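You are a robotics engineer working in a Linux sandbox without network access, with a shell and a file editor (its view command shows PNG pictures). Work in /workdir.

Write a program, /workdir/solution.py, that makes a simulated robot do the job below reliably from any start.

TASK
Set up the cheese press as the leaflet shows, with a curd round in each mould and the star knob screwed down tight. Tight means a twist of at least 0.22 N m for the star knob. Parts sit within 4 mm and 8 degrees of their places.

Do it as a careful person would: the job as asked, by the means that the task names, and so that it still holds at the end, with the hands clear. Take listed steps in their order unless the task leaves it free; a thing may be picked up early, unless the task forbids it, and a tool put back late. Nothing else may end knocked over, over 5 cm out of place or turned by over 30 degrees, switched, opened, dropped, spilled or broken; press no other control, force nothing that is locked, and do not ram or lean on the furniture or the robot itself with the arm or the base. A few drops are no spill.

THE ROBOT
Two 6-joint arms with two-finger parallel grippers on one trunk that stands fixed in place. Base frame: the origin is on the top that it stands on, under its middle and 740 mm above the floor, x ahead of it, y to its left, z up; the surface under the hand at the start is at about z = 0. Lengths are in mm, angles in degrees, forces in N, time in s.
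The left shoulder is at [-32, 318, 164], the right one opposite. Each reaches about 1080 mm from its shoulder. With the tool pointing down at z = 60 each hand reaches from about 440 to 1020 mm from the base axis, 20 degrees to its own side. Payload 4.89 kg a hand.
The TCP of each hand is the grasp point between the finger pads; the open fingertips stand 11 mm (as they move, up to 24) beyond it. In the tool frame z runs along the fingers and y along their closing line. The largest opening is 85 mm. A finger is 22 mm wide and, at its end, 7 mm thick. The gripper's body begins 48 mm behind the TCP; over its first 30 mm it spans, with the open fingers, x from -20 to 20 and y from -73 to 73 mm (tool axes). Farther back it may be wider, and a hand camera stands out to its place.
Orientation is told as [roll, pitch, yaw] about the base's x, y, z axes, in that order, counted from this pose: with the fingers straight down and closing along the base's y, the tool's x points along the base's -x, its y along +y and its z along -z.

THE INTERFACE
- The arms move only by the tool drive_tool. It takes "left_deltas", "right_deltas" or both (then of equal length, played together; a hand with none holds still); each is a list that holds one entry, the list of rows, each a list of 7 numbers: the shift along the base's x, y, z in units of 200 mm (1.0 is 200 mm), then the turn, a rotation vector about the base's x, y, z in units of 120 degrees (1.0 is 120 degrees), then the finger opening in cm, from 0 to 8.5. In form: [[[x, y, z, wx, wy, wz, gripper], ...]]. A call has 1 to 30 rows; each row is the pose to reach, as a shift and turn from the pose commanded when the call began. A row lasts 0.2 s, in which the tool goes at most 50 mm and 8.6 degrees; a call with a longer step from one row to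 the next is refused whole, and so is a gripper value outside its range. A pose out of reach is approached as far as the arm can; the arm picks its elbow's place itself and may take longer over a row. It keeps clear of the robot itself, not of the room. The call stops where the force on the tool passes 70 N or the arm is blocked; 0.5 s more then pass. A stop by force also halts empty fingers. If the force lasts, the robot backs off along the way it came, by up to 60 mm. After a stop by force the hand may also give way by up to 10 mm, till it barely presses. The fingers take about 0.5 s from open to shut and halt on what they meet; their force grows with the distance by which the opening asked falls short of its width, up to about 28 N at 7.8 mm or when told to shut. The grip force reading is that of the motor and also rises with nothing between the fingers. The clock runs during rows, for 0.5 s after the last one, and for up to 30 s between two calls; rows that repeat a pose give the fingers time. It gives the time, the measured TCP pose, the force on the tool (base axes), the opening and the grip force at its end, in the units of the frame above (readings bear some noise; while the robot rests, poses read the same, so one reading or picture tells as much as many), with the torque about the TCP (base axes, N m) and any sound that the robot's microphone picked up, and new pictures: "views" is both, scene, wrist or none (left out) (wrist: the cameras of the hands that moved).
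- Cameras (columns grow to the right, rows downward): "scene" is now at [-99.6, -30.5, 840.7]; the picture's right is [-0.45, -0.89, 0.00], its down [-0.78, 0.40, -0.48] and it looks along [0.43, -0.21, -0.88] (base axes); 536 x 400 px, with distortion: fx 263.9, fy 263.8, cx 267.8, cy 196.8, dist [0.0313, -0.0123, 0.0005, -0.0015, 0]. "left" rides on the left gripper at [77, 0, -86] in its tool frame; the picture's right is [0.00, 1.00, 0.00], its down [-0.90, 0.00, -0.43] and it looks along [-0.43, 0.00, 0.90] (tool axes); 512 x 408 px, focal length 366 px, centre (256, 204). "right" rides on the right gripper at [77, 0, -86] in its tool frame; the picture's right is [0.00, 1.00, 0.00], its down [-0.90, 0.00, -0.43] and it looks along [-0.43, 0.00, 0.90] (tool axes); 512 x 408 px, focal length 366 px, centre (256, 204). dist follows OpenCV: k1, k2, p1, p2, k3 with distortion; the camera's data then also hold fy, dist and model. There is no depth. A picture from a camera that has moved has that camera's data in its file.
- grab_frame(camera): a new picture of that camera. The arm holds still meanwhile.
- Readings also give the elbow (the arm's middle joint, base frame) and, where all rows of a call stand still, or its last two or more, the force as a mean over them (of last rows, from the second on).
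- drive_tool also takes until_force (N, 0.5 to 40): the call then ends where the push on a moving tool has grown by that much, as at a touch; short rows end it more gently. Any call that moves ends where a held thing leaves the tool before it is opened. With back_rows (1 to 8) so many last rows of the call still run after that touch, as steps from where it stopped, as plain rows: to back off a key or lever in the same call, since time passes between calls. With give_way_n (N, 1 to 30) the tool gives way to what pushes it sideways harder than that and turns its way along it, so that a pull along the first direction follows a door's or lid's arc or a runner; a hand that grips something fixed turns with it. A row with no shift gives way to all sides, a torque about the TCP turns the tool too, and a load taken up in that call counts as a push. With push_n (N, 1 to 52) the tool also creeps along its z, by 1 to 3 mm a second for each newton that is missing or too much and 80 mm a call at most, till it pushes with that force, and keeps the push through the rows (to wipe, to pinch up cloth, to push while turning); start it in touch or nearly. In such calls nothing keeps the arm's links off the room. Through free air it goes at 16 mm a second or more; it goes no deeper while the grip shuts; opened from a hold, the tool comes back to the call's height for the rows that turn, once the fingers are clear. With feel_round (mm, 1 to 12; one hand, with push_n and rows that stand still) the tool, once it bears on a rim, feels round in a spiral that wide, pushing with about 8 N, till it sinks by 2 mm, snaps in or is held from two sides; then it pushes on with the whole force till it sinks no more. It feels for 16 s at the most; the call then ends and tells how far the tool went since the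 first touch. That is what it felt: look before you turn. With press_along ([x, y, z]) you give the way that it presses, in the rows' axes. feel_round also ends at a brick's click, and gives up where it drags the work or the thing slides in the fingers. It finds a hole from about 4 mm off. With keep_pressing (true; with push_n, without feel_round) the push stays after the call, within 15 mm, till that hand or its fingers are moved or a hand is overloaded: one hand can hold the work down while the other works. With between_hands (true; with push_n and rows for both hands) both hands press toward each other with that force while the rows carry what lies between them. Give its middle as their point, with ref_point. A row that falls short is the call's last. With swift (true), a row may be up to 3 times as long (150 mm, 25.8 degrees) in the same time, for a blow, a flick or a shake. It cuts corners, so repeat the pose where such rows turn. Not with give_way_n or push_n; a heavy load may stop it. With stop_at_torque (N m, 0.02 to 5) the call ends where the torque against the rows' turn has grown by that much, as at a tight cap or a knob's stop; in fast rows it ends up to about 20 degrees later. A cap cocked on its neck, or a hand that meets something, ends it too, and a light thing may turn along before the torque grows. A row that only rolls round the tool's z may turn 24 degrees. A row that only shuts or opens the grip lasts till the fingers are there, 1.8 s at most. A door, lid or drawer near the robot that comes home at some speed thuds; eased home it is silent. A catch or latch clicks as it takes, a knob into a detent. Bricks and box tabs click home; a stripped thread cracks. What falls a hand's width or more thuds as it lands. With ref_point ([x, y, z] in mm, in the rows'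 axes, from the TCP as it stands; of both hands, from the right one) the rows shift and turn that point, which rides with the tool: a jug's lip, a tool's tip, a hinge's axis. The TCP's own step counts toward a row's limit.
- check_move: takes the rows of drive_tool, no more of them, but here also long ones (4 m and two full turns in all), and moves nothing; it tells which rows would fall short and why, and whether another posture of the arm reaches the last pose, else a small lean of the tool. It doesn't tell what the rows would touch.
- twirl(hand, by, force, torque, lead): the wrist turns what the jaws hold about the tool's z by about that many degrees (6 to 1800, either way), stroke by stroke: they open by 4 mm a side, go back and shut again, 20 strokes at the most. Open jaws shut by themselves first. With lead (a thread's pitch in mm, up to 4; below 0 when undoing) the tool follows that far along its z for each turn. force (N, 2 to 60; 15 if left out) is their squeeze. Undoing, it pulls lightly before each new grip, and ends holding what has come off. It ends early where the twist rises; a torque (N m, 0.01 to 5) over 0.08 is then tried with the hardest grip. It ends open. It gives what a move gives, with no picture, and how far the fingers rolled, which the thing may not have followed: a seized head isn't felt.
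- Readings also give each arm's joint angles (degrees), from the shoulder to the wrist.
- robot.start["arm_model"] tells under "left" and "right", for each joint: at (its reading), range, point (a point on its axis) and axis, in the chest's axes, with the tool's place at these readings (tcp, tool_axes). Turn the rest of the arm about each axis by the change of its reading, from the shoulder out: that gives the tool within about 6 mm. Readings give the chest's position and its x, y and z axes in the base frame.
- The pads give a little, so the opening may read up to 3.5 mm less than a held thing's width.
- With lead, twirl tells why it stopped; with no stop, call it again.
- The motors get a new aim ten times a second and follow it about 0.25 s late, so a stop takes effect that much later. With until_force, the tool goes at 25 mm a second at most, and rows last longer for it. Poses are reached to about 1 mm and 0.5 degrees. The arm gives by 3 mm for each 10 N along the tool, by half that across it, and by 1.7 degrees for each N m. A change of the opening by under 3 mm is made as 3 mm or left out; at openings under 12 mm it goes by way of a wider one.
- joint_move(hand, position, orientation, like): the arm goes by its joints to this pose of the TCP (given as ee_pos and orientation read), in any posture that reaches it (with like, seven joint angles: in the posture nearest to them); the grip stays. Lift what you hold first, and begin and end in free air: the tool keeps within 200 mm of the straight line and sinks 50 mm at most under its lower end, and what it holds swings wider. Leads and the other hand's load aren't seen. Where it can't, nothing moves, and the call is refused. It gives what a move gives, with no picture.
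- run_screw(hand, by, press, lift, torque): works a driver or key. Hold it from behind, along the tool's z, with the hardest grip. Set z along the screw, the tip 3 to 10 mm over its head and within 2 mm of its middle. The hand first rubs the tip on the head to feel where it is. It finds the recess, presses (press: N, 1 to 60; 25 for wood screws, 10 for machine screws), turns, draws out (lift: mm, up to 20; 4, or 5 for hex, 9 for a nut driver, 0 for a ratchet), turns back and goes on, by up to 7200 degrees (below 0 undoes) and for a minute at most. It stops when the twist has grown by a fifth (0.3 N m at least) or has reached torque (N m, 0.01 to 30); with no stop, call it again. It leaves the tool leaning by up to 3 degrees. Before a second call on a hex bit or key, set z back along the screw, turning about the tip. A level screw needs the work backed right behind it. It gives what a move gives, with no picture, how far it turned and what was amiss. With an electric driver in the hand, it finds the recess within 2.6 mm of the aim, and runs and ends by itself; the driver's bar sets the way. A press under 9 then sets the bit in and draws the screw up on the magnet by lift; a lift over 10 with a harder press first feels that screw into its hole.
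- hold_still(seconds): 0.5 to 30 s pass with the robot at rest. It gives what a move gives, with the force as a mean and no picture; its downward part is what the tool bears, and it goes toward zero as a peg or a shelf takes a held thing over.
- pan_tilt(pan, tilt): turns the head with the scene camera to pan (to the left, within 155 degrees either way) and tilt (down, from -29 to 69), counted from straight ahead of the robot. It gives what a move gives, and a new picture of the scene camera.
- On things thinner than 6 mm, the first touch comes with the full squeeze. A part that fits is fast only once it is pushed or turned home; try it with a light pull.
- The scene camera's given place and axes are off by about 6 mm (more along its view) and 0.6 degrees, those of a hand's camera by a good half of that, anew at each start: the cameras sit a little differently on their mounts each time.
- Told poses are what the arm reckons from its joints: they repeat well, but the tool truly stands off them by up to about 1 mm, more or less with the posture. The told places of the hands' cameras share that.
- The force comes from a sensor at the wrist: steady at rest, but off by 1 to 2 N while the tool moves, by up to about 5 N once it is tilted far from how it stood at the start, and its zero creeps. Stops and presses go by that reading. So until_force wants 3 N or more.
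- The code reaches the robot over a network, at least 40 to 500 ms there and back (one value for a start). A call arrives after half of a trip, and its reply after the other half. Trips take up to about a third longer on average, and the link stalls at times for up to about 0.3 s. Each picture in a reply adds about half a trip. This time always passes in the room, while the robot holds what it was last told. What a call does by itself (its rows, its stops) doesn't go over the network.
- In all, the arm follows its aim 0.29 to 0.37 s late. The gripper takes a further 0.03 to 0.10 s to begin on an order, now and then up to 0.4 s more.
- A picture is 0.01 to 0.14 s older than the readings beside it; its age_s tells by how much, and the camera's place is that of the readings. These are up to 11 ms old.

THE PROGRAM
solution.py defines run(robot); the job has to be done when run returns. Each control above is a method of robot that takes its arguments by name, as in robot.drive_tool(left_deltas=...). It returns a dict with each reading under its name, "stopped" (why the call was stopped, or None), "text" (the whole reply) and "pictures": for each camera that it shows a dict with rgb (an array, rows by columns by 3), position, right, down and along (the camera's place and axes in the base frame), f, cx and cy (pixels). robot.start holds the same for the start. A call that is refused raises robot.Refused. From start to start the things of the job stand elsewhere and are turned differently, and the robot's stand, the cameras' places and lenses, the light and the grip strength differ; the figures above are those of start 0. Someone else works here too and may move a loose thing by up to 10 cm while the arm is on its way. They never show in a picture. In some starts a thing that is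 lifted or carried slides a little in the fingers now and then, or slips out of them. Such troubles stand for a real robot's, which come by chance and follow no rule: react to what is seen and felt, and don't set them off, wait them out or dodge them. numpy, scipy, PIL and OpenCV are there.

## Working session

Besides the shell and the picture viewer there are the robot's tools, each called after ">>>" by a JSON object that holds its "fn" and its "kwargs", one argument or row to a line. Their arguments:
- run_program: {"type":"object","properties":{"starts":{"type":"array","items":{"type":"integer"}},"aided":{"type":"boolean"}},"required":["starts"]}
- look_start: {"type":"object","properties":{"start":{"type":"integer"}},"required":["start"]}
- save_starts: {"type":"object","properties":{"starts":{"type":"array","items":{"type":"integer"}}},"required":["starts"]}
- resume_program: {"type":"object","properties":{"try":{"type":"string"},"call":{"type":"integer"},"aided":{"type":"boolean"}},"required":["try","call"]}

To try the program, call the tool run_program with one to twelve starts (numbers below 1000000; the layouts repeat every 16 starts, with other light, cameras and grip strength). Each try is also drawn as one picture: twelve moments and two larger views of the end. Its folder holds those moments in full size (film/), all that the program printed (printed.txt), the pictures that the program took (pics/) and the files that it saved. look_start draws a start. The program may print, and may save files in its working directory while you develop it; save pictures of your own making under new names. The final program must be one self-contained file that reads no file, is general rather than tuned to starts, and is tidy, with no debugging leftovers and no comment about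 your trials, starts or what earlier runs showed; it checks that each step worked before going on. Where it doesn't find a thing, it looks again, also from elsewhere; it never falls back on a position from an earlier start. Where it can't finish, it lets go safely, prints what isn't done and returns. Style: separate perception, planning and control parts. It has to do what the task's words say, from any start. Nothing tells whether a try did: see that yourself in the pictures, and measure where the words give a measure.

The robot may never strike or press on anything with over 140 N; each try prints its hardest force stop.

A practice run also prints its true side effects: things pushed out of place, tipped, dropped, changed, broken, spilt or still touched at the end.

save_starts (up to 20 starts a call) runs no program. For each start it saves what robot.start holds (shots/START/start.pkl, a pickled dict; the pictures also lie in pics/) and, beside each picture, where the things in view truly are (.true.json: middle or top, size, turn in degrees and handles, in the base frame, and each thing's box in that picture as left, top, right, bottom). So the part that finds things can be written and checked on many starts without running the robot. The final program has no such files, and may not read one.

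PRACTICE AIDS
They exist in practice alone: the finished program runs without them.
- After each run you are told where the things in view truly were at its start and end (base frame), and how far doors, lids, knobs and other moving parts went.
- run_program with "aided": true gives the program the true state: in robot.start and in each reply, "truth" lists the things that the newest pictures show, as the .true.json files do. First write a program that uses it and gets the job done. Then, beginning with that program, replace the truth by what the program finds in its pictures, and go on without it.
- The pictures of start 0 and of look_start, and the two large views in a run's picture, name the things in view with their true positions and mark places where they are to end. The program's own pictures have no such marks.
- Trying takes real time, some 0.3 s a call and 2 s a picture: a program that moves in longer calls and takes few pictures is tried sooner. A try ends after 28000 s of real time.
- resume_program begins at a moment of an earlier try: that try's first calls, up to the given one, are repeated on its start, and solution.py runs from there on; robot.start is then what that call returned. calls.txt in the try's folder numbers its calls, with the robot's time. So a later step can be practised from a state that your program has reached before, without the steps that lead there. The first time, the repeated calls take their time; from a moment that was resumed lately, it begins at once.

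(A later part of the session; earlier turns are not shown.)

```bash
cd /workdir; ls -la runs/021_start5 runs/021_start5/* | head -60; cat dev/src/00_head.py dev/src/05_shapes.py dev/src/10_view.py
```

```text
-rw-r--r-- 1 agent agent    1087 Jan  1  1970 runs/021_start5/calls.txt
-rw-r--r-- 1 agent agent 1297095 Jan  1  1970 runs/021_start5/film.png
-rw-r--r-- 1 agent agent       0 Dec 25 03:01 runs/021_start5/printed.txt
-rw-r--r-- 1 agent agent  107672 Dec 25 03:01 runs/021_start5/solution.py

runs/021_start5:
total 1396
drwxr-xr-x  4 agent agent    4096 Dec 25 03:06 .
drwxr-xr-x 62 agent agent    4096 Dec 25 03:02 ..
-rw-r--r--  1 agent agent    1087 Jan  1  1970 calls.txt
drwxr-xr-x  2 agent agent    4096 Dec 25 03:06 film
-rw-r--r--  1 agent agent 1297095 Jan  1  1970 film.png
drwxr-xr-x  2 agent agent    4096 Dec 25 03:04 pics
-rw-r--r--  1 agent agent       0 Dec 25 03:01 printed.txt
-rw-r--r--  1 agent agent  107672 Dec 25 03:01 solution.py

runs/021_start5/film:
total 2592
drwxr-xr-x 2 agent agent   4096 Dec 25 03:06 .
drwxr-xr-x 4 agent agent   4096 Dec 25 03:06 ..
-rw-r--r-- 1 agent agent 261273 Jan  1  1970 00_0s.png
-rw-r--r-- 1 agent agent 239636 Jan  1  1970 01_7s.png
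-rw-r--r-- 1 agent agent 209957 Jan  1  1970 02_17s.png
-rw-r--r-- 1 agent agent 213365 Jan  1  1970 03_38s.png
-rw-r--r-- 1 agent agent 199434 Jan  1  1970 04_50s.png
-rw-r--r-- 1 agent agent 209157 Jan  1  1970 05_63s.png
-rw-r--r-- 1 agent agent 212827 Jan  1  1970 06_68s.png
-rw-r--r-- 1 agent agent 200914 Jan  1  1970 07_80s.png
-rw-r--r-- 1 agent agent 210973 Jan  1  1970 08_93s.png
-rw-r--r-- 1 agent agent 204647 Jan  1  1970 09_112s.png
-rw-r--r-- 1 agent agent 213315 Jan  1  1970 10_119s.png
-rw-r--r-- 1 agent agent 242851 Jan  1  1970 11_132s.png

runs/021_start5/pics:
total 7168
drwxr-xr-x 2 agent agent   4096 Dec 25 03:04 .
drwxr-xr-x 4 agent agent   4096 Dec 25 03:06 ..
-rw-r--r-- 1 agent agent    192 Jan  1  1970 000_left.json
-rw-r--r-- 1 agent agent 248921 Jan  1  1970 000_left.png
-rw-r--r-- 1 agent agent    194 Jan  1  1970 000_right.json
-rw-r--r-- 1 agent agent 312606 Jan  1  1970 000_right.png
-rw-r--r-- 1 agent agent    275 Jan  1  1970 000_scene.json
-rw-r--r-- 1 agent agent 314641 Jan  1  1970 000_scene.png
-rw-r--r-- 1 agent agent    275 Jan  1  1970 003_scene.json
-rw-r--r-- 1 agent agent 307983 Jan  1  1970 003_scene.png
-rw-r--r-- 1 agent agent    272 Jan  1  1970 004_scene.json
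-rw-r--r-- 1 agent agent 304007 Jan  1  1970 004_scene.png
-rw-r--r-- 1 agent agent    193 Jan  1  1970 006_left.json
-rw-r--r-- 1 agent agent 252521 Jan  1  1970 006_left.png
-rw-r--r-- 1 agent agent    196 Jan  1  1970 009_left.json
-rw-r--r-- 1 agent agent 267258 Jan  1  1970 009_left.png
-rw-r--r-- 1 agent agent    190 Jan  1  1970 011_left.json
-rw-r--r-- 1 agent agent 258548 Jan  1  1970 011_left.png
-rw-r--r-- 1 agent agent    196 Jan  1  1970 015_left.json
-rw-r--r-- 1 agent agent 246692 Jan  1  1970 015_left.png
-rw-r--r-- 1 agent agent    194 Jan  1  1970 018_left.json
-rw-r--r-- 1 agent agent 247220 Jan  1  1970 018_left.png
-rw-r--r-- 1 agent agent    197 Jan  1  1970 022_left.json
-rw-r--r-- 1 agent agent 241903 Jan  1  1970 022_left.png
-rw-r--r-- 1 agent agent    190 Jan  1  1970 025_left.json
"""Sets up the cheese press as its leaflet shows."""
from contextlib import contextmanager, suppress
from functools import cached_property
from types import SimpleNamespace

import cv2
import numpy as np
from numpy.linalg import inv as inverse
from scipy import ndimage
from scipy.sparse.csgraph import dijkstra
from scipy.spatial import cKDTree
from scipy.spatial.transform import Rotation

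HANDS = ("left", "right")
OTHER = {"left": "right", "right": "left"}
UP = np.array([0.0, 0.0, 1.0])
WIDE_OPEN = 85.0


class Trouble(Exception):
    """A step did not go as planned."""


class FellShort(Trouble):
    """An arm did not get to where it was sent."""


# =============================================================================
# GEOMETRY: poses are 4 x 4 matrices in the base frame, in mm
# =============================================================================

def dot(a, b):
    return np.einsum("...i,...i->...", a, b)


def unit(v):
    return v / np.sqrt(dot(v, v))[..., None]


def wrapped(degrees, period=360.0):
    return (degrees + period / 2) % period - period / 2


def shift(x=0.0, y=0.0, z=0.0):
    pose = np.eye(4)
    pose[:3, 3] = x, y, z
    return pose


def turn(x=0.0, y=0.0, z=0.0):
    """A turn by a rotation vector given in degrees."""
    pose = np.eye(4)
    pose[:3, :3] = cv2.Rodrigues(np.radians([x, y, z], dtype=float))[0]
    return pose


def turn_between(start, end):
    """The rotation vector, in degrees and base axes, that takes one pose's axes to another's."""
    return Rotation.from_matrix(end[..., :3, :3] @ np.swapaxes(start[..., :3, :3], -1, -2)).as_rotvec(degrees=True)


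def moved(pose, points):
    if pose.ndim == 2:
        return (np.reshape(points, (-1, 3)) @ pose[:3, :3].T + pose[:3, 3]).reshape(np.shape(points))
    return np.einsum("...ij,...j->...i", pose[..., :3, :3], points) + pose[..., :3, 3]


def standing(x, y, z=0.0, yaw=0.0):
    return shift(x, y, z) @ turn(z=yaw)


def yaw_of(pose):
    return np.degrees(np.arctan2(pose[1, 0], pose[0, 0]))


def tilt_of(pose):
    return np.degrees(np.arccos(np.clip(pose[2, 2], -1, 1)))


def pointing_down(yaw=0.0, tilt=0.0):
    """Tool axes with the camera facing along yaw; a tilt about the closing line raises the camera."""
    return turn(z=yaw) @ turn(y=tilt) @ np.diag([-1.0, 1.0, -1.0, 1.0])


def steps_between(start, end, length=45.0, angle=8.0):
    """Evenly spaced poses along the straight way from one pose (left out) to another."""
    travel, swing = end[:3, 3] - start[:3, 3], turn_between(start, end)
    count = int(max(1, np.ceil(np.linalg.norm(travel) / length), np.ceil(np.linalg.norm(swing) / angle)))
    shares = np.arange(1, count + 1)[:, None] / count
    poses = np.tile(np.eye(4), (count, 1, 1))
    poses[:, :3, :3] = Rotation.from_rotvec(shares * swing, degrees=True).as_matrix() @ start[:3, :3]
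    poses[:, :3, 3] = start[:3, 3] + shares * travel
    return poses
# =============================================================================
# SHAPES: each is a set of upright slabs (x, y, half length, half width, radius, bottom, top, bore radius)
# =============================================================================

def disc(radius, bottom, top, x=0.0, y=0.0, bore=0.0):
    return [x, y, 0.0, 0.0, radius, bottom, top, bore]


def block(half_x, half_y, bottom, top, x=0.0, y=0.0):
    return [x, y, half_x, half_y, 0.0, bottom, top, 0.0]


def leaflet_slabs(count=10):
    """A stepped block round the leaflet and its prop."""
    levels = np.linspace(0, LEAFLET_RIDGE[2], count + 1)
    fronts, backs = (np.linspace(y, LEAFLET_RIDGE[1], count + 1) for y in (LEAFLET_FOOT[1], -LEAFLET_FOOT[1]))
    return [block(LEAFLET_FOOT[0], (back - front) / 2, bottom, top, y=(back + front) / 2)
            for front, back, bottom, top in zip(fronts, backs, levels, levels[1:])]


LEAFLET_FOOT, LEAFLET_RIDGE = np.array([210.0, -96.5, 0.0]), np.array([210.0, 38.0, 265.0])
SEAT_OFFSET = 52.0
POST_TOP = 181.0
SHAPES = {kind: np.array(slabs) for kind, slabs in {
    "base": [block(125, 65, 0, 24), disc(5, 24, POST_TOP - 2), disc(4, 24, POST_TOP)]
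            + [disc(3.5, 24, 34, x, y) for x in (-66, 66) for y in (-52, 52)],
    "pan": [block(99, 45, 0, 3), disc(9.7, 3, 24, bore=5.75)]
           + [disc(33, 3, 12, x, bore=32) for x in (-SEAT_OFFSET, SEAT_OFFSET)]
           + [disc(32.5, 3, 9.5, x, bore=30) for x in (-SEAT_OFFSET, SEAT_OFFSET)]
           + [block(100, 1.15, 0, 19.5, y=y) for y in (-44.85, 44.85)]
           + [block(1.15, 46, 0, 19.5, x=x) for x in (-98.85, 98.85)],
    "mould": [disc(29, 0, 56, bore=26.2), disc(28, 0, 4)],
    "curd": [disc(24, 3, 43), disc(21.3, 0, 46)],
    "follower": [disc(25, 1, 10.7), disc(12, 10.7, 33.5), disc(5, 33.5, 49), disc(2.5, 35, 52)],
    "bar": [block(80, 17, 0, 16), disc(8, 0, 16, bore=5.75)]
           + [disc(8, 0, 16, x, bore=6.25) for x in (-SEAT_OFFSET, SEAT_OFFSET)],
    "spring": [disc(9.7, 0, 29, bore=7.5)],
    "washer": [disc(13.8, 0, 8.7, bore=6.5)],
    "knob": [disc(21, 8, 22, bore=5.5), disc(11, 0, 8, bore=5.5)]
            + [disc(5, 8, 22, 20.5 * np.cos(a), 20.5 * np.sin(a)) for a in np.arange(6) * np.pi / 3],
    "slate": [block(85, 40, 0, 6)],
    "board": [block(90, 35, 0, 7.5)] + [disc(5, 7.5, 28, x) for x in (-60, 0, 60)],
    "leaflet": leaflet_slabs(),
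}.items()}
EDGE_SPACING = {kind: float(np.clip((slabs[:, 2] + slabs[:, 4]).max() / 12, 1.2, 4.0)) for kind, slabs in SHAPES.items()}


def finger_reach(opening):
    """How far the fingertips stand beyond the TCP."""
    link = 57.15
    return 24.4 - link + np.sqrt(link ** 2 - (opening / 2 - 5.7) ** 2)


def hand_slabs(narrow, wide=None):
    """The hand in tool axes, with all the room that the fingers sweep between two openings."""
    wide = narrow if wide is None else wide
    tip, inner, outer = finger_reach(narrow), narrow / 2, wide / 2
    slabs = [block(20, 68, -96, -47), disc(38, -200, -94), block(12, 17, -121, -80, x=-42),
             block(17, 13, -118, -80, x=81), block(16, 8, -124, -98, x=52)]
    for side in (-1, 1):
        for half_x, near, far, back, front in ((11, inner, outer + 7.5, tip - 38, tip),
                                               (10, inner + 5, outer + 14, tip - 46, tip - 6),
                                               (17, inner + 1, outer + 31, -50, tip - 42)):
            slabs.append(block(half_x, (far - near) / 2, back, front, y=side * (far + near) / 2))
    return np.array(slabs)


FINGER_SLABS = slice(5, None)


def slab_distance(points, slabs):
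    """Signed distance of points from the nearest of the slabs."""
    p = points[..., None, :]
    dx, dy = np.abs(p[..., 0] - slabs[:, 0]) - slabs[:, 2], np.abs(p[..., 1] - slabs[:, 1]) - slabs[:, 3]
    aside = np.hypot(np.maximum(dx, 0), np.maximum(dy, 0)) + np.minimum(np.maximum(dx, dy), 0) - slabs[:, 4]
    above = np.maximum(slabs[:, 5] - p[..., 2], p[..., 2] - slabs[:, 6])
    outside = np.hypot(np.maximum(aside, 0), np.maximum(above, 0))
    return (outside + np.minimum(np.maximum(aside, above), 0)).min(axis=-1)


def outline(slab, spacing):
    """Points round a slab's outline, seen from above, and their outward normals."""
    x, y, half_x, half_y, radius = slab[:5]
    if radius:
        count = 4 * max(2, int(np.ceil(np.pi * radius / 2 / spacing)))
        angle = np.arange(count) * 2 * np.pi / count
        normals = np.stack([np.cos(angle), np.sin(angle)], axis=1)
        return radius * normals + (x, y), normals
    points, normals = [], []
    for normal, across, along in (((1, 0), half_x, half_y), ((0, 1), half_y, half_x),
                                  ((-1, 0), half_x, half_y), ((0, -1), half_y, half_x)):
        steps = np.linspace(-along, along, int(np.ceil(2 * along / spacing)) + 1)
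        points.append(across * np.array(normal) + steps[:, None] * (-normal[1], normal[0]))
        normals.append(np.tile(normal, (len(steps), 1)))
    return np.vstack(points) + (x, y), np.vstack(normals).astype(float)


def at_height(points, z):
    return np.concatenate([points, np.broadcast_to(z, points.shape[:-1])[..., None]], axis=-1)


def lattice(*axes):
    return np.stack(np.meshgrid(*axes, indexing="ij"), axis=-1).reshape(-1, len(axes))


def top_face(slab, spacing, inset=0.0):
    """A grid of points on a slab's top, so far inside its outline."""
    steps = [np.arange(-(half // spacing), half // spacing + 1) * spacing for half in slab[2:4] + slab[4]]
    points = at_height(lattice(*steps) + slab[:2], slab[6])
    return points[slab_distance(points, np.array([[*slab[:5], -1e3, 1e3]])) <= -inset]


def skin(slabs, spacing=6.0):
    """Points all over the sides and tops of slabs."""
    points = []
    for slab in np.array(slabs):
        levels = np.linspace(slab[5], slab[6], int(np.ceil((slab[6] - slab[5]) / (2 * spacing))) + 1)
        points += [at_height(outline(slab, spacing)[0], z) for z in levels] + [top_face(slab, 1.7 * spacing)]
    return np.vstack(points)


SKINS = {kind: skin(slabs, 12.0 if kind == "leaflet" else 6.0) for kind, slabs in SHAPES.items()}
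MAST_FOOT = np.array([disc(46, 0, 48), block(32, 30, 48, 90), block(90, 27, 88, 106, x=-15), disc(30, 88, 114, -78)])
MAST_SKIN = skin(MAST_FOOT)
MAST_CAPSULES = (np.array([[0.0, 0.0, 100.0], [-130.0, 0.0, 830.0]]),
                 np.array([[-160.0, 0.0, 780.0], [-130.0, 0.0, 900.0]]), np.array([19.0, 110.0]))


class Thing:
    """Something on the table. Its pose is that of the middle of its underside."""

    def __init__(self, kind, pose):
        self.kind, self.pose = kind, pose

    @property
    def middle(self):
        return moved(self.pose, UP * SKINS[self.kind][:, 2].max() / 2)

    def points(self):
        return moved(self.pose, SKINS[self.kind])

    def capsule(self):
        """The ends and the radius of a capsule that holds it."""
        points = SKINS[self.kind]
        low, high = points.min(axis=0), points.max(axis=0)
        half = np.array([high[0] - high[1] / 2, 0, 0]) * (high[0] > 2 * high[1])
        centre = (low + high) / 2
        radius = np.linalg.norm(points - centre - np.clip(points - centre, -half, half), axis=1).max()
        return moved(self.pose, centre - half), moved(self.pose, centre + half), radius
# =============================================================================
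# PERCEPTION: pictures
# =============================================================================

def span(origin, ray, low, high):
    """The stretch of a ray, as shares of its length, that lies between two bounds."""
    ray = np.where(np.abs(ray) < 1e-9, 1e-9, ray)
    one, other = (low - origin) / ray, (high - origin) / ray
    return np.minimum(one, other), np.maximum(one, other)


def round_span(x, y, along_x, along_y, radius):
    """The stretch of a ray that lies within a circle; it is empty where the ray misses it."""
    square = along_x ** 2 + along_y ** 2 + 1e-9
    middle = -(x * along_x + y * along_y) / square
    half = middle ** 2 - (x ** 2 + y ** 2 - radius ** 2) / square
    half = np.sign(half) * np.sqrt(np.abs(half))
    return middle - half, middle + half


def hidden(eye, points, pose, slabs, grown=0.0):
    """Which points the slabs at a pose hide from an eye."""
    eye, points = moved(inverse(pose), eye), moved(inverse(pose), points)
    ray_x, ray_y, ray_z = np.moveaxis(points - eye, -1, 0)[..., None]
    x, y, half_x, half_y, radius, bottom, top, bore = slabs.T
    x, y = eye[0] - x, eye[1] - y
    flat = span(x, ray_x, -half_x - grown, half_x + grown), span(y, ray_y, -half_y - grown, half_y + grown)
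    circle, upright = round_span(x, y, ray_x, ray_y, radius + grown), span(eye[2], ray_z, bottom - grown, top + grown)
    enter = np.maximum(np.where(radius > 0, circle[0], np.maximum(flat[0][0], flat[1][0])), upright[0]).clip(0)
    leave = np.minimum(np.where(radius > 0, circle[1], np.minimum(flat[0][1], flat[1][1])), upright[1]).clip(None, 1)
    hollow = round_span(x, y, ray_x, ray_y, np.maximum(bore - grown, 0))
    return ((enter < leave) & ~((bore > 0) & (hollow[0] < enter) & (leave < hollow[1]))).any(axis=-1)


def behind_capsules(eye, points, capsules):
    ones, others, radii = capsules
    return (segment_gaps(eye, points[..., None, :], ones, others) < radii + 8).any(axis=-1)


def log_colour(rgb):
    """Two hue coordinates and the brightness, all as logarithms, so that light and colour cast only shift them."""
    red, green, blue = np.moveaxis(np.log(rgb + 6.0), -1, 0)
    return np.stack([red - green, blue - green, green], axis=-1).astype(np.float32)


def table_colour(colours):
    """The commonest green among log colours."""
    red, blue, brightness = np.moveaxis(colours, -1, 0)
    colours = colours[(red + blue < -0.22) & (np.abs(red - blue) < 0.45) & (brightness > 3.4)]
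    if len(colours) < 500:
        return None
    usual = np.median(colours, axis=0)
    for _ in range(3):
        usual = np.median(colours[np.linalg.norm(colours[:, :2] - usual[:2], axis=1) < 0.1], axis=0)
    return usual


class Camera:
    """A camera at one place, with what of the robot stands in its view."""

    def __init__(self, pose, lens, tool=None, opening=WIDE_OPEN, capsules=()):
        self.told, self.lens, self.tool, self.opening = pose, lens, tool, opening
        self.capsules = [MAST_CAPSULES[0][:1], MAST_CAPSULES[1][:1], MAST_CAPSULES[2][:1]]
        for more in capsules:
            self.capsules = [np.concatenate(pair) for pair in zip(self.capsules, more)]
        self.mount = np.eye(4)

    @property
    def pose(self):
        return self.told @ self.mount

    def pixels(self, points):
        """Where points fall in the picture, as column and row."""
        to_camera = inverse(self.pose)
        local = to_camera[:3, :3] @ points.reshape(-1, 3).T + to_camera[:3, 3:]
        flat = local[:2] / np.maximum(local[2], 1e-3)
        if self.lens.bulge[0]:
            square = np.minimum(flat[0] ** 2 + flat[1] ** 2, 2.5)
            flat *= 1 + self.lens.bulge[0] * square + self.lens.bulge[1] * square ** 2
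        return (self.lens.focal * flat + self.lens.centre[:, None] - 0.5).T.reshape(*points.shape[:-1], 2)

    def shows(self, points, border=6):
        """Which points are within the picture and not behind the robot."""
        pixels = self.pixels(points)
        seen = ((pixels > border) & (pixels < self.lens.size - 1 - border)).all(axis=-1)
        eye, points = self.pose[:3, 3], points[seen]
        covered = behind_capsules(eye, points, self.capsules) | hidden(eye, points, np.eye(4), MAST_FOOT, 2.0)
        if self.tool is not None:
            covered |= hidden(eye, points, self.tool, hand_slabs(self.opening)[FINGER_SLABS], 1.5)
        seen[seen] = ~covered
        return seen


def camera_of(picture):
    """The told pose and the lens of the camera that took a picture."""
    pose = shift(*picture["position"])
    pose[:3, :3] = Rotation.from_matrix(np.transpose([picture[axis] for axis in ("right", "down", "along")])).as_matrix()
    lens = SimpleNamespace(focal=picture["f"], centre=np.array([picture["cx"], picture["cy"]]),
                           bulge=picture.get("dist", (0.0, 0.0)), size=np.array(picture["rgb"].shape[1::-1]))
    return pose, lens


def sample(image, pixels):
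    """An image's values at pixel places of any shape."""
    count = pixels.size // 2
    rows = np.zeros((count // 1024 + 1, 1024, 2), np.float32)
    rows.reshape(-1, 2)[:count] = pixels.reshape(-1, 2).clip(-2, 4000)
    values = cv2.remap(image, rows, None, cv2.INTER_LINEAR, borderMode=cv2.BORDER_REPLICATE)
    return values.reshape(-1, *image.shape[2:])[:count].reshape(pixels.shape[:-1] + image.shape[2:])


class View(Camera):
    """A picture, also as log colours counted from the table's, with its camera."""

    def __init__(self, rgb, colours, pose, lens, **surroundings):
        super().__init__(pose, lens, **surroundings)
        self.rgb, self.colours = rgb, colours

    @cached_property
    def ground(self):
        """A coarse grid over the picture, cast onto the table, and where the robot leaves it in sight."""
        columns, rows = (np.arange(2.0, size, 4) for size in self.lens.size)
        flat = (np.dstack(np.meshgrid(columns, rows)) - self.lens.centre) / self.lens.focal
        eye, rays = self.pose[:3, 3], at_height(flat, 1.0) @ self.pose[:3, :3].T
        points = eye - rays * eye[2] / np.minimum(rays[..., 2:], -0.1)
        return points, self.shows(points, 3)

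    def bare(self, points):
        """Which points have the table's colour."""
        colours = sample(self.colours, self.pixels(points))
        return (np.linalg.norm(colours[..., :2], axis=-1) < 0.13) & (np.abs(colours[..., 2]) < 0.9)


class Optics:
    """What is known of one camera: its lens, its place on the hand and how the table looks to it."""

    def __init__(self, picture, tool):
        pose, self.lens = camera_of(picture)
        self.camera_in_tool, self.mount, self.tables = inverse(tool) @ pose, np.eye(4), []

    def view(self, picture, **surroundings):
        rgb = cv2.GaussianBlur(picture["rgb"].astype(np.float32), (0, 0), 0.7)
        colours = log_colour(rgb)
        self.tables += [table for table in [table_colour(colours[::3, ::3])] if table is not None]
        view = View(rgb, colours - np.median(self.tables or [np.float32(0)], axis=0), *camera_of(picture), **surroundings)
        view.mount = self.mount
        return view


def find_table(views):
    """The table's edges as rows (outward x, outward y, distance from the origin)."""
    steps = np.arange(-1500.0, 1501.0, 10.0)
    cells = lattice(steps, steps)
    shown = [view.shows(at_height(cells, 0.0), 2) for view in views]
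    bare = np.any([seen & view.bare(at_height(cells, 0.0)) for view, seen in zip(views, shown)], axis=0)
    foreign = cells[np.any(shown, axis=0) & ~bare]
    bare = ndimage.binary_opening(bare.reshape(len(steps), -1), np.ones((4, 4)))
    labels, _ = ndimage.label(ndimage.binary_dilation(bare, iterations=6))
    sizes = np.bincount(labels[bare], minlength=1)
    table = cells[(bare & (sizes[labels] > 0.15 * sizes.max())).ravel()]
    if len(table) < 2000:
        raise Trouble("the table was not found")

    def edges_at(degrees):
        angles = np.radians(degrees + 90.0 * np.arange(4))
        outward = np.stack([np.cos(angles), np.sin(angles)], axis=1)
        return np.column_stack([outward, (table @ outward.T).max(axis=0)])

    return min(map(edges_at, range(90)), key=lambda edges: (foreign @ edges[:, :2].T < edges[:, 2]).all(axis=1).sum())
```

```bash
cd /workdir; cat dev/src/12_fit.py dev/src/14_search.py
```

```text
# =============================================================================
# PERCEPTION: fitting the things' edges to pictures
# =============================================================================

def fixed_edges(slabs, spacing):
    """Points and tangents along the rims of slabs, without the stretches that lie in another slab."""
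    points, tangents = [], []
    for slab in slabs:
        rims = [(*outline(slab, spacing), slab[6], -0.3), (*outline(slab, spacing), slab[5], 0.3)]
        if slab[7]:
            ring, outward = outline(disc(slab[7], 0, 0, *slab[:2]), spacing / 2)
            rims.append((ring, -outward, slab[6], -0.3))
        for ring, outward, z, inward in rims:
            bare = ~inside(at_height(ring + 0.4 * outward, z + inward), slabs)
            bare &= ~inside(at_height(ring - 0.4 * outward, z - inward), slabs)
            points.append(at_height(ring, z)[bare])
            tangents.append(at_height(outward[:, ::-1] * (-1, 1), 0.0)[bare])
    return np.vstack(points), np.vstack(tangents)


def inside(points, slabs):
    """Which points lie in the material of slabs; a bore goes through all slabs at its height."""
    bored = np.linalg.norm(points[:, None, :2] - slabs[:, :2], axis=-1) < slabs[:, 7]
    bored &= (points[:, 2:] > slabs[:, 5]) & (points[:, 2:] < slabs[:, 6])
    return (slab_distance(points, slabs) < 0) & ~bored.any(axis=1)


def silhouettes(slabs, eye, spacing):
    """Points up both sides of the round slabs, as seen from an eye."""
    points = [np.zeros((0, 3))]
    for x, y, _, _, radius, bottom, top, _ in slabs[slabs[:, 4] > 0]:
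        distance, bearing = np.hypot(eye[0] - x, eye[1] - y), np.arctan2(eye[1] - y, eye[0] - x)
        if distance > 1.3 * radius:
            for angle in bearing + np.array([-1, 1]) * np.arccos(radius / distance):
                points.append(lattice([x + radius * np.cos(angle)], [y + radius * np.sin(angle)],
                                      np.arange(bottom + 1.5, top - 1.4, spacing)))
    points = np.vstack(points)
    return points, np.tile(UP, (len(points), 1))


EDGES = {kind: fixed_edges(slabs, EDGE_SPACING[kind]) for kind, slabs in SHAPES.items() if kind != "leaflet"}


def visible_edges(view, thing, others=()):
    """The points and tangents, in the thing's own frame, of its edges that a view should show."""
    eye, slabs = view.pose[:3, 3], SHAPES[thing.kind]
    sides = silhouettes(slabs, moved(inverse(thing.pose), eye), EDGE_SPACING[thing.kind])
    points, tangents = (np.vstack(pair) for pair in zip(EDGES[thing.kind], sides))
    placed = moved(thing.pose, points)
    seen = view.shows(placed) & ~hidden(eye, placed, thing.pose, slabs, -0.15)
    for other in others:
        if other is not thing:
            flat = thing.pose[2, 3] > other.pose[2, 3] + 1.5
            seen[seen] = ~hidden(eye, placed[seen] + 0.5 * UP, other.pose, SHAPES[other.kind], 0.0 if flat else 1.0)
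    return points[seen], tangents[seen]


def image_normals(view, points, tangents):
    """The pixels of edge points, and the directions across the edges in the picture."""
    pixels = view.pixels(points)
    along = view.pixels(points + 0.1 * tangents) - pixels
    return pixels, unit(along[..., ::-1] * (1, -1) + 1e-9)


def edge_offsets(view, pixels, normals, reach):
    """How far along each normal the picture's nearest clear edge lies, and how much it can be trusted."""
    steps = np.arange(-reach - 1.5, reach + 1.6, 0.5)
    lines = pixels[:, None] + steps[:, None] * normals[:, None]
    sideways = normals[:, None, ::-1] * (1, -1)
    profiles = np.mean([sample(view.rgb, lines + aside * sideways) for aside in (-1.2, 0, 1.2)], axis=0)
    level = profiles.mean(axis=(1, 2))[:, None] + 25
    slopes = np.linalg.norm(profiles[:, 2:] - profiles[:, :-2], axis=-1) / level
    before, here, after = slopes[:, :-2], slopes[:, 1:-1], slopes[:, 2:]
    places = steps[2:-2] + 0.25 * (before - after) / np.minimum(before - 2 * here + after, -1e-6)
    trust = np.where((here >= before) & (here > after), here ** 2 / (here ** 2 + 0.05 ** 2), 0.0)
    best = np.argmax(trust * np.sqrt(here) * np.exp(-2 * (places.clip(-99, 99) / reach) ** 2), axis=1)
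    rows = np.arange(len(pixels))
    return places[rows, best].clip(-reach - 1, reach + 1), trust[rows, best]


def nudge(change):
    return shift(*change[:3]) @ turn(*change[3:])


def edge_equations(view, thing, edges, reach):
    """Weighted offsets of a thing's edges in a view, and how they answer to nudges of the thing and of the camera."""
    points, tangents = edges
    pixels, normals = image_normals(view, moved(thing.pose, points), tangents @ thing.pose[:3, :3].T)
    offsets, trust = edge_offsets(view, pixels, normals, reach)
    to_camera = inverse(view.pose) @ thing.pose
    local = moved(to_camera, points)
    pull = view.lens.focal / local[:, 2:] * np.column_stack([normals, -dot(normals, local[:, :2]) / local[:, 2]])
    own = pull @ to_camera[:3, :3]
    by_thing = np.hstack([own, np.radians(np.cross(points, own))])
    by_camera = -np.hstack([pull, np.radians(np.cross(local, pull))])
    weights = trust / (1 + (offsets / (0.25 * reach + 0.1)) ** 2) * INDEPENDENT_EDGES / (len(points) + 40) / 0.5 ** 2
    root = np.sqrt(weights)[:, None]
    return offsets * root[:, 0], by_thing * root, by_camera * root, trust * (np.abs(offsets) < 1.3)


INDEPENDENT_EDGES = 40.0


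def fit(things, spreads, views, others=(), reaches=(5, 3, 3, 2, 2, 2), mount_spread=None):
    """Moves things until their edges lie on those in the views, and with a mount spread the camera on its hand too.

    Spreads tell how far each of a pose's three shifts and three turns may be off.
    Gives, per thing, the share of its edges that was found.
    """
    stiffness = 1 / np.concatenate([*spreads, np.full(6, 1e-4) if mount_spread is None else mount_spread]) ** 2
    change, starts, mount = np.zeros(len(stiffness)), [thing.pose for thing in things], views[0].mount
    for count, reach in enumerate(reaches):
        if count % 3 == 0:
            edges = [[visible_edges(view, thing, others) for view in views] for thing in things]
        matrix, vector, found = np.diag(stiffness), -stiffness * change, [[np.zeros(0)] for _ in things]
        for index, thing in enumerate(things):
            columns = np.r_[6 * index:6 * index + 6, len(change) - 6:len(change)]
            for view, seen in zip(views, edges[index]):
                if len(seen[0]) >= 8:
                    offsets, *slopes, hits = edge_equations(view, thing, seen, reach)
                    slopes = np.hstack(slopes)
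                    matrix[np.ix_(columns, columns)] += slopes.T @ slopes
                    vector[columns] += slopes.T @ offsets
                    found[index].append(hits)
        change += np.linalg.solve(matrix, vector)
        for thing, start, own in zip(things, starts, change.reshape(-1, 6)):
            thing.pose = start @ nudge(own)
        if mount_spread is not None:
            for view in views:
                view.mount = mount @ nudge(change[-6:])
    return [np.concatenate(hits).sum() / (len(np.concatenate(hits)) + 8) for hits in found]
# =============================================================================
# PERCEPTION: searching pictures for the things
# =============================================================================

WOOD, PALE = ((0.41, -0.2, -0.1), (0.17, 0.2, 0.8)), ((0.2, 0.11, 0.25), (0.11, 0.11, 0.8))
COLOURS = {  # the usual log colour, counted from the table's, and how far it may be off
    "leaflet": PALE, "base": PALE, "board": PALE, "mould": ((0.18, 0.09, 0.1), (0.11, 0.11, 0.9)),
    "pan": ((0.18, 0.14, 0.0), (0.11, 0.12, 1.5)), "spring": ((0.15, 0.12, -0.2), (0.12, 0.12, 1.5)),
    "slate": ((0.16, 0.18, -0.7), (0.11, 0.13, 0.55)), "knob": ((0.18, 0.15, -0.9), (0.11, 0.13, 0.55)),
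    "curd": ((0.22, 0.02, 0.45), (0.11, 0.1, 0.55)), "washer": ((0.4, -0.7, 0.0), (0.25, 0.45, 1.5)),
    "bar": WOOD, "follower": WOOD}
SEARCH_STEPS = {"leaflet": (12.0, 3.0), "base": (6.0, 3.0), "pan": (5.0, 4.0), "board": (5.0, 4.0),
                "slate": (5.0, 4.0), "bar": (4.0, 4.0), "knob": (2.5, 15.0), "spring": (2.5, 15.0),
                "washer": (2.5, 360.0)}
SYMMETRY = {"leaflet": 360.0, "knob": 60.0, **dict.fromkeys(("base", "pan", "board", "slate", "bar"), 180.0)}
SUPPORTS = ("slate", "board")


def colour_likeness(colours, kind):
    off = (colours - np.float32(COLOURS[kind][0])) / np.float32(COLOURS[kind][1])
    return 1 / (1 + dot(off, off) ** 3)


def thinned(points, count):
    return points[np.linspace(0, len(points) - 1, min(count, len(points))).astype(int)]


def sketch(kind):
    """Edge points and tangents that show from most places above a thing, and points within its body."""
    if kind == "leaflet":
        corners = np.array([LEAFLET_FOOT, LEAFLET_RIDGE, LEAFLET_RIDGE * (-1, 1, 1), LEAFLET_FOOT * (-1, 1, 1)])
        sides = np.roll(corners, -1, axis=0) - corners
        points = np.vstack([corners + share * sides for share in np.linspace(0.04, 0.96, 14)])
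        middle = corners.mean(axis=0)
        body = np.vstack([middle + share * (points[::3] - middle) for share in (0.4, 0.92)])
        return points, np.tile(unit(sides), (14, 1)), body
    if kind == "spring":
        points, tangents = map(np.vstack, zip(*(fixed_edges(np.array([disc(radius, z, 29)]), 6.0)
                                                for radius, z in ((9.9, 2), (7.2, 20), (9.9, 11)))))
        return points, tangents, thinned(SKINS[kind] * (0.7, 0.7, 1), 29)
    points, tangents = EDGES[kind]
    shown = (points[:, 2] > 2) & ~hidden(1e4 * UP, points + 0.2 * UP, np.eye(4), SHAPES[kind], -0.3)
    body = SKINS[kind] * (0.85, 0.85, 1)
    return thinned(points[shown], 60), thinned(tangents[shown], 60), thinned(body[body[:, 2] < 60], 29)


SKETCHES = {kind: sketch(kind) for kind in SHAPES}


def resting_poses(kind):
    """The ways in which a thing may rest with its middle over the origin."""
    step = SEARCH_STEPS.get(kind, (3.0, 360.0))[1]
    poses = [turn(z=yaw) for yaw in np.arange(0.0, SYMMETRY.get(kind, 1.0), step)]
    if kind == "spring":
        radius, length = SHAPES[kind][0, [4, 6]]
        poses += [standing(0, 0, radius, yaw) @ turn(y=90) @ shift(z=-length / 2) for yaw in np.arange(0, 180, step)]
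    return np.array(poses)


def clear_sight(view, known):
    """An image that is one where neither the robot nor a known thing is in the way of the table."""
    (ground, clear), eye = view.ground, view.pose[:3, 3]
    clear = clear.copy()
    for thing in known:
        if thing.kind not in SUPPORTS:
            near = clear & behind_capsules(eye, ground, [np.array([part]) for part in thing.capsule()])
            clear[near] = ~hidden(eye, ground[near], thing.pose, SHAPES[thing.kind], 3.0)
    return cv2.resize(clear.astype(np.float32), tuple(view.lens.size))


def evidence(view, kind, spacing, known):
    """An image of the edges' doubled directions, the likeness to a kind's colour, and the clear sight."""
    scale = float(view.lens.focal / view.pose[2, 3])

    def blurred(image, millimetres):
        return cv2.GaussianBlur(image, (0, 0), millimetres * scale)

    rgb = blurred(view.rgb, 0.45 * spacing)
    across, down = (cv2.Sobel(rgb, -1, *order, scale=0.45 * spacing * scale / 8) for order in ((1, 0), (0, 1)))
    wide, high, slant = dot(across, across), dot(down, down), dot(across, down)
    strength = wide + high + (0.04 * (rgb[..., 1] + 25)) ** 2
    likeness, clear = colour_likeness(view.colours, kind), clear_sight(view, known)
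    if kind == "spring":  # a small patch where slopes of brightness cancel each other, as they do across wires
        slopes = np.dstack(np.gradient(blurred(view.colours[..., 2], 0.3))) * scale * clear[..., None]
        mean = blurred(slopes, 3.5)
        wiry = blurred(np.sqrt(dot(slopes, slopes)), 3.5) - np.sqrt(dot(mean, mean))
        wiry = cv2.morphologyEx(wiry ** 2 / (wiry ** 2 + 0.04 ** 2), cv2.MORPH_OPEN,
                                cv2.getStructuringElement(cv2.MORPH_ELLIPSE, (2 * round(7 * scale) + 1,) * 2))
        likeness = (2 * wiry - 3 * blurred(wiry, 25.0)).clip(0) * (0.5 + 0.5 * blurred(likeness, 3.0))
    return cv2.merge([clear * (wide - high) / strength, clear * 2 * slant / strength, clear * likeness, clear])


def ratings(view, kind, spacing, spots, rests, known):
    """Per spot and resting pose, how well the picture fits the thing and how much of it is in sight."""
    points, tangents, body = SKETCHES[kind]
    scores, sights = np.zeros((2, len(spots), len(rests)), np.float32)
    framed = np.flatnonzero((np.abs(view.pixels(spots) - view.lens.centre) < view.lens.centre + 20).all(axis=1))
    if not len(framed):
        return scores, sights
    image = evidence(view, kind, spacing, known)

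    def averaged(rows, offsets):
        return sample(image, view.pixels(spots[rows] + offsets[:, None])).mean(axis=0).T[2:]

    colour, sight = averaged(framed, thinned(body, 9) * (*np.full(2, 0.8 * body[:, 1].max() / body[:, 0].max()), 1))
    sights[framed], hopeful = sight[:, None], framed[(sight > 0.4) & (colour > 0.45 * sight)]
    for index, rest in enumerate(rests):
        colour, sight = averaged(hopeful, moved(rest, body))
        rows, colour = hopeful[colour > 0.5 * sight], (colour / (sight + 0.03))[colour > 0.5 * sight]
        pixels, normals = image_normals(view, spots[rows] + moved(rest, points)[:, None], tangents[:, None] @ rest[:3, :3].T)
        values, (across, down) = sample(image, pixels), np.moveaxis(normals, -1, 0)
        agreement = values[..., 0] * (across ** 2 - down ** 2) + 2 * values[..., 1] * across * down
        sights[rows, index] = values[..., 3].mean(axis=0)
        scores[rows, index] = colour * agreement.mean(axis=0) / (sights[rows, index] + 0.1)
    return scores, sights


def resting_spots(cells, kind, known):
    """The cells, raised onto what they lie over, where the known things leave room for a thing's middle."""
    spots, free = at_height(cells, 0.0), np.ones(len(cells), bool)
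    for thing in known:
        local, slabs = moved(inverse(thing.pose), at_height(cells, 0.0)), SHAPES[thing.kind]
        if thing.kind in SUPPORTS and kind not in SUPPORTS:
            spots[slab_distance(local + UP, slabs[:1]) < 0, 2] = slabs[0, 6]
            slabs = slabs[1:]
        if len(slabs):
            free &= slab_distance(at_height(local[:, :2], slabs[0, 5] + 1), slabs) > 0.6 * SKINS[kind][:, 1].max()
    return spots[free]


def search(kind, views, region, known, count=1):
    """The likeliest places of a kind of thing, best first, as pairs of a score and a thing.

    The region gives, for a spacing, the cells to try.
    """
    spacing = SEARCH_STEPS.get(kind, (3.0,))[0]
    spots, rests = resting_spots(region(spacing), kind, known), resting_poses(kind)
    rated = [ratings(view, kind, spacing, spots, rests, known) for view in views]
    scores, sights = np.moveaxis(np.array(rated), 1, 0)
    promise, found = (scores * np.sqrt(sights)).max(axis=0), []
    while promise.size and promise.max() > 0.05 and len(found) < count + 6:
        spot, rest = np.unravel_index(promise.argmax(), promise.shape)
        distances = np.linalg.norm(spots - spots[spot], axis=1)
        alike = np.linalg.norm(turn_between(rests, rests[rest]), axis=1)
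        alike = np.abs(wrapped(alike, SYMMETRY.get(kind, 180.0))) < 3 + SEARCH_STEPS.get(kind, (0, 0))[1]
        weights = sights[:, spot, rest] ** 2
        agreed = weights @ scores[:, distances < 8 + spacing][..., alike].max(axis=(1, 2)) / (weights.sum() + 0.1)
        found.append((agreed, Thing(kind, shift(*spots[spot]) @ rests[rest])))
        promise[distances < min(40, 1.5 * SKINS[kind][:, 1].max())] = 0
    return sorted(found, key=lambda pair: -pair[0])
```

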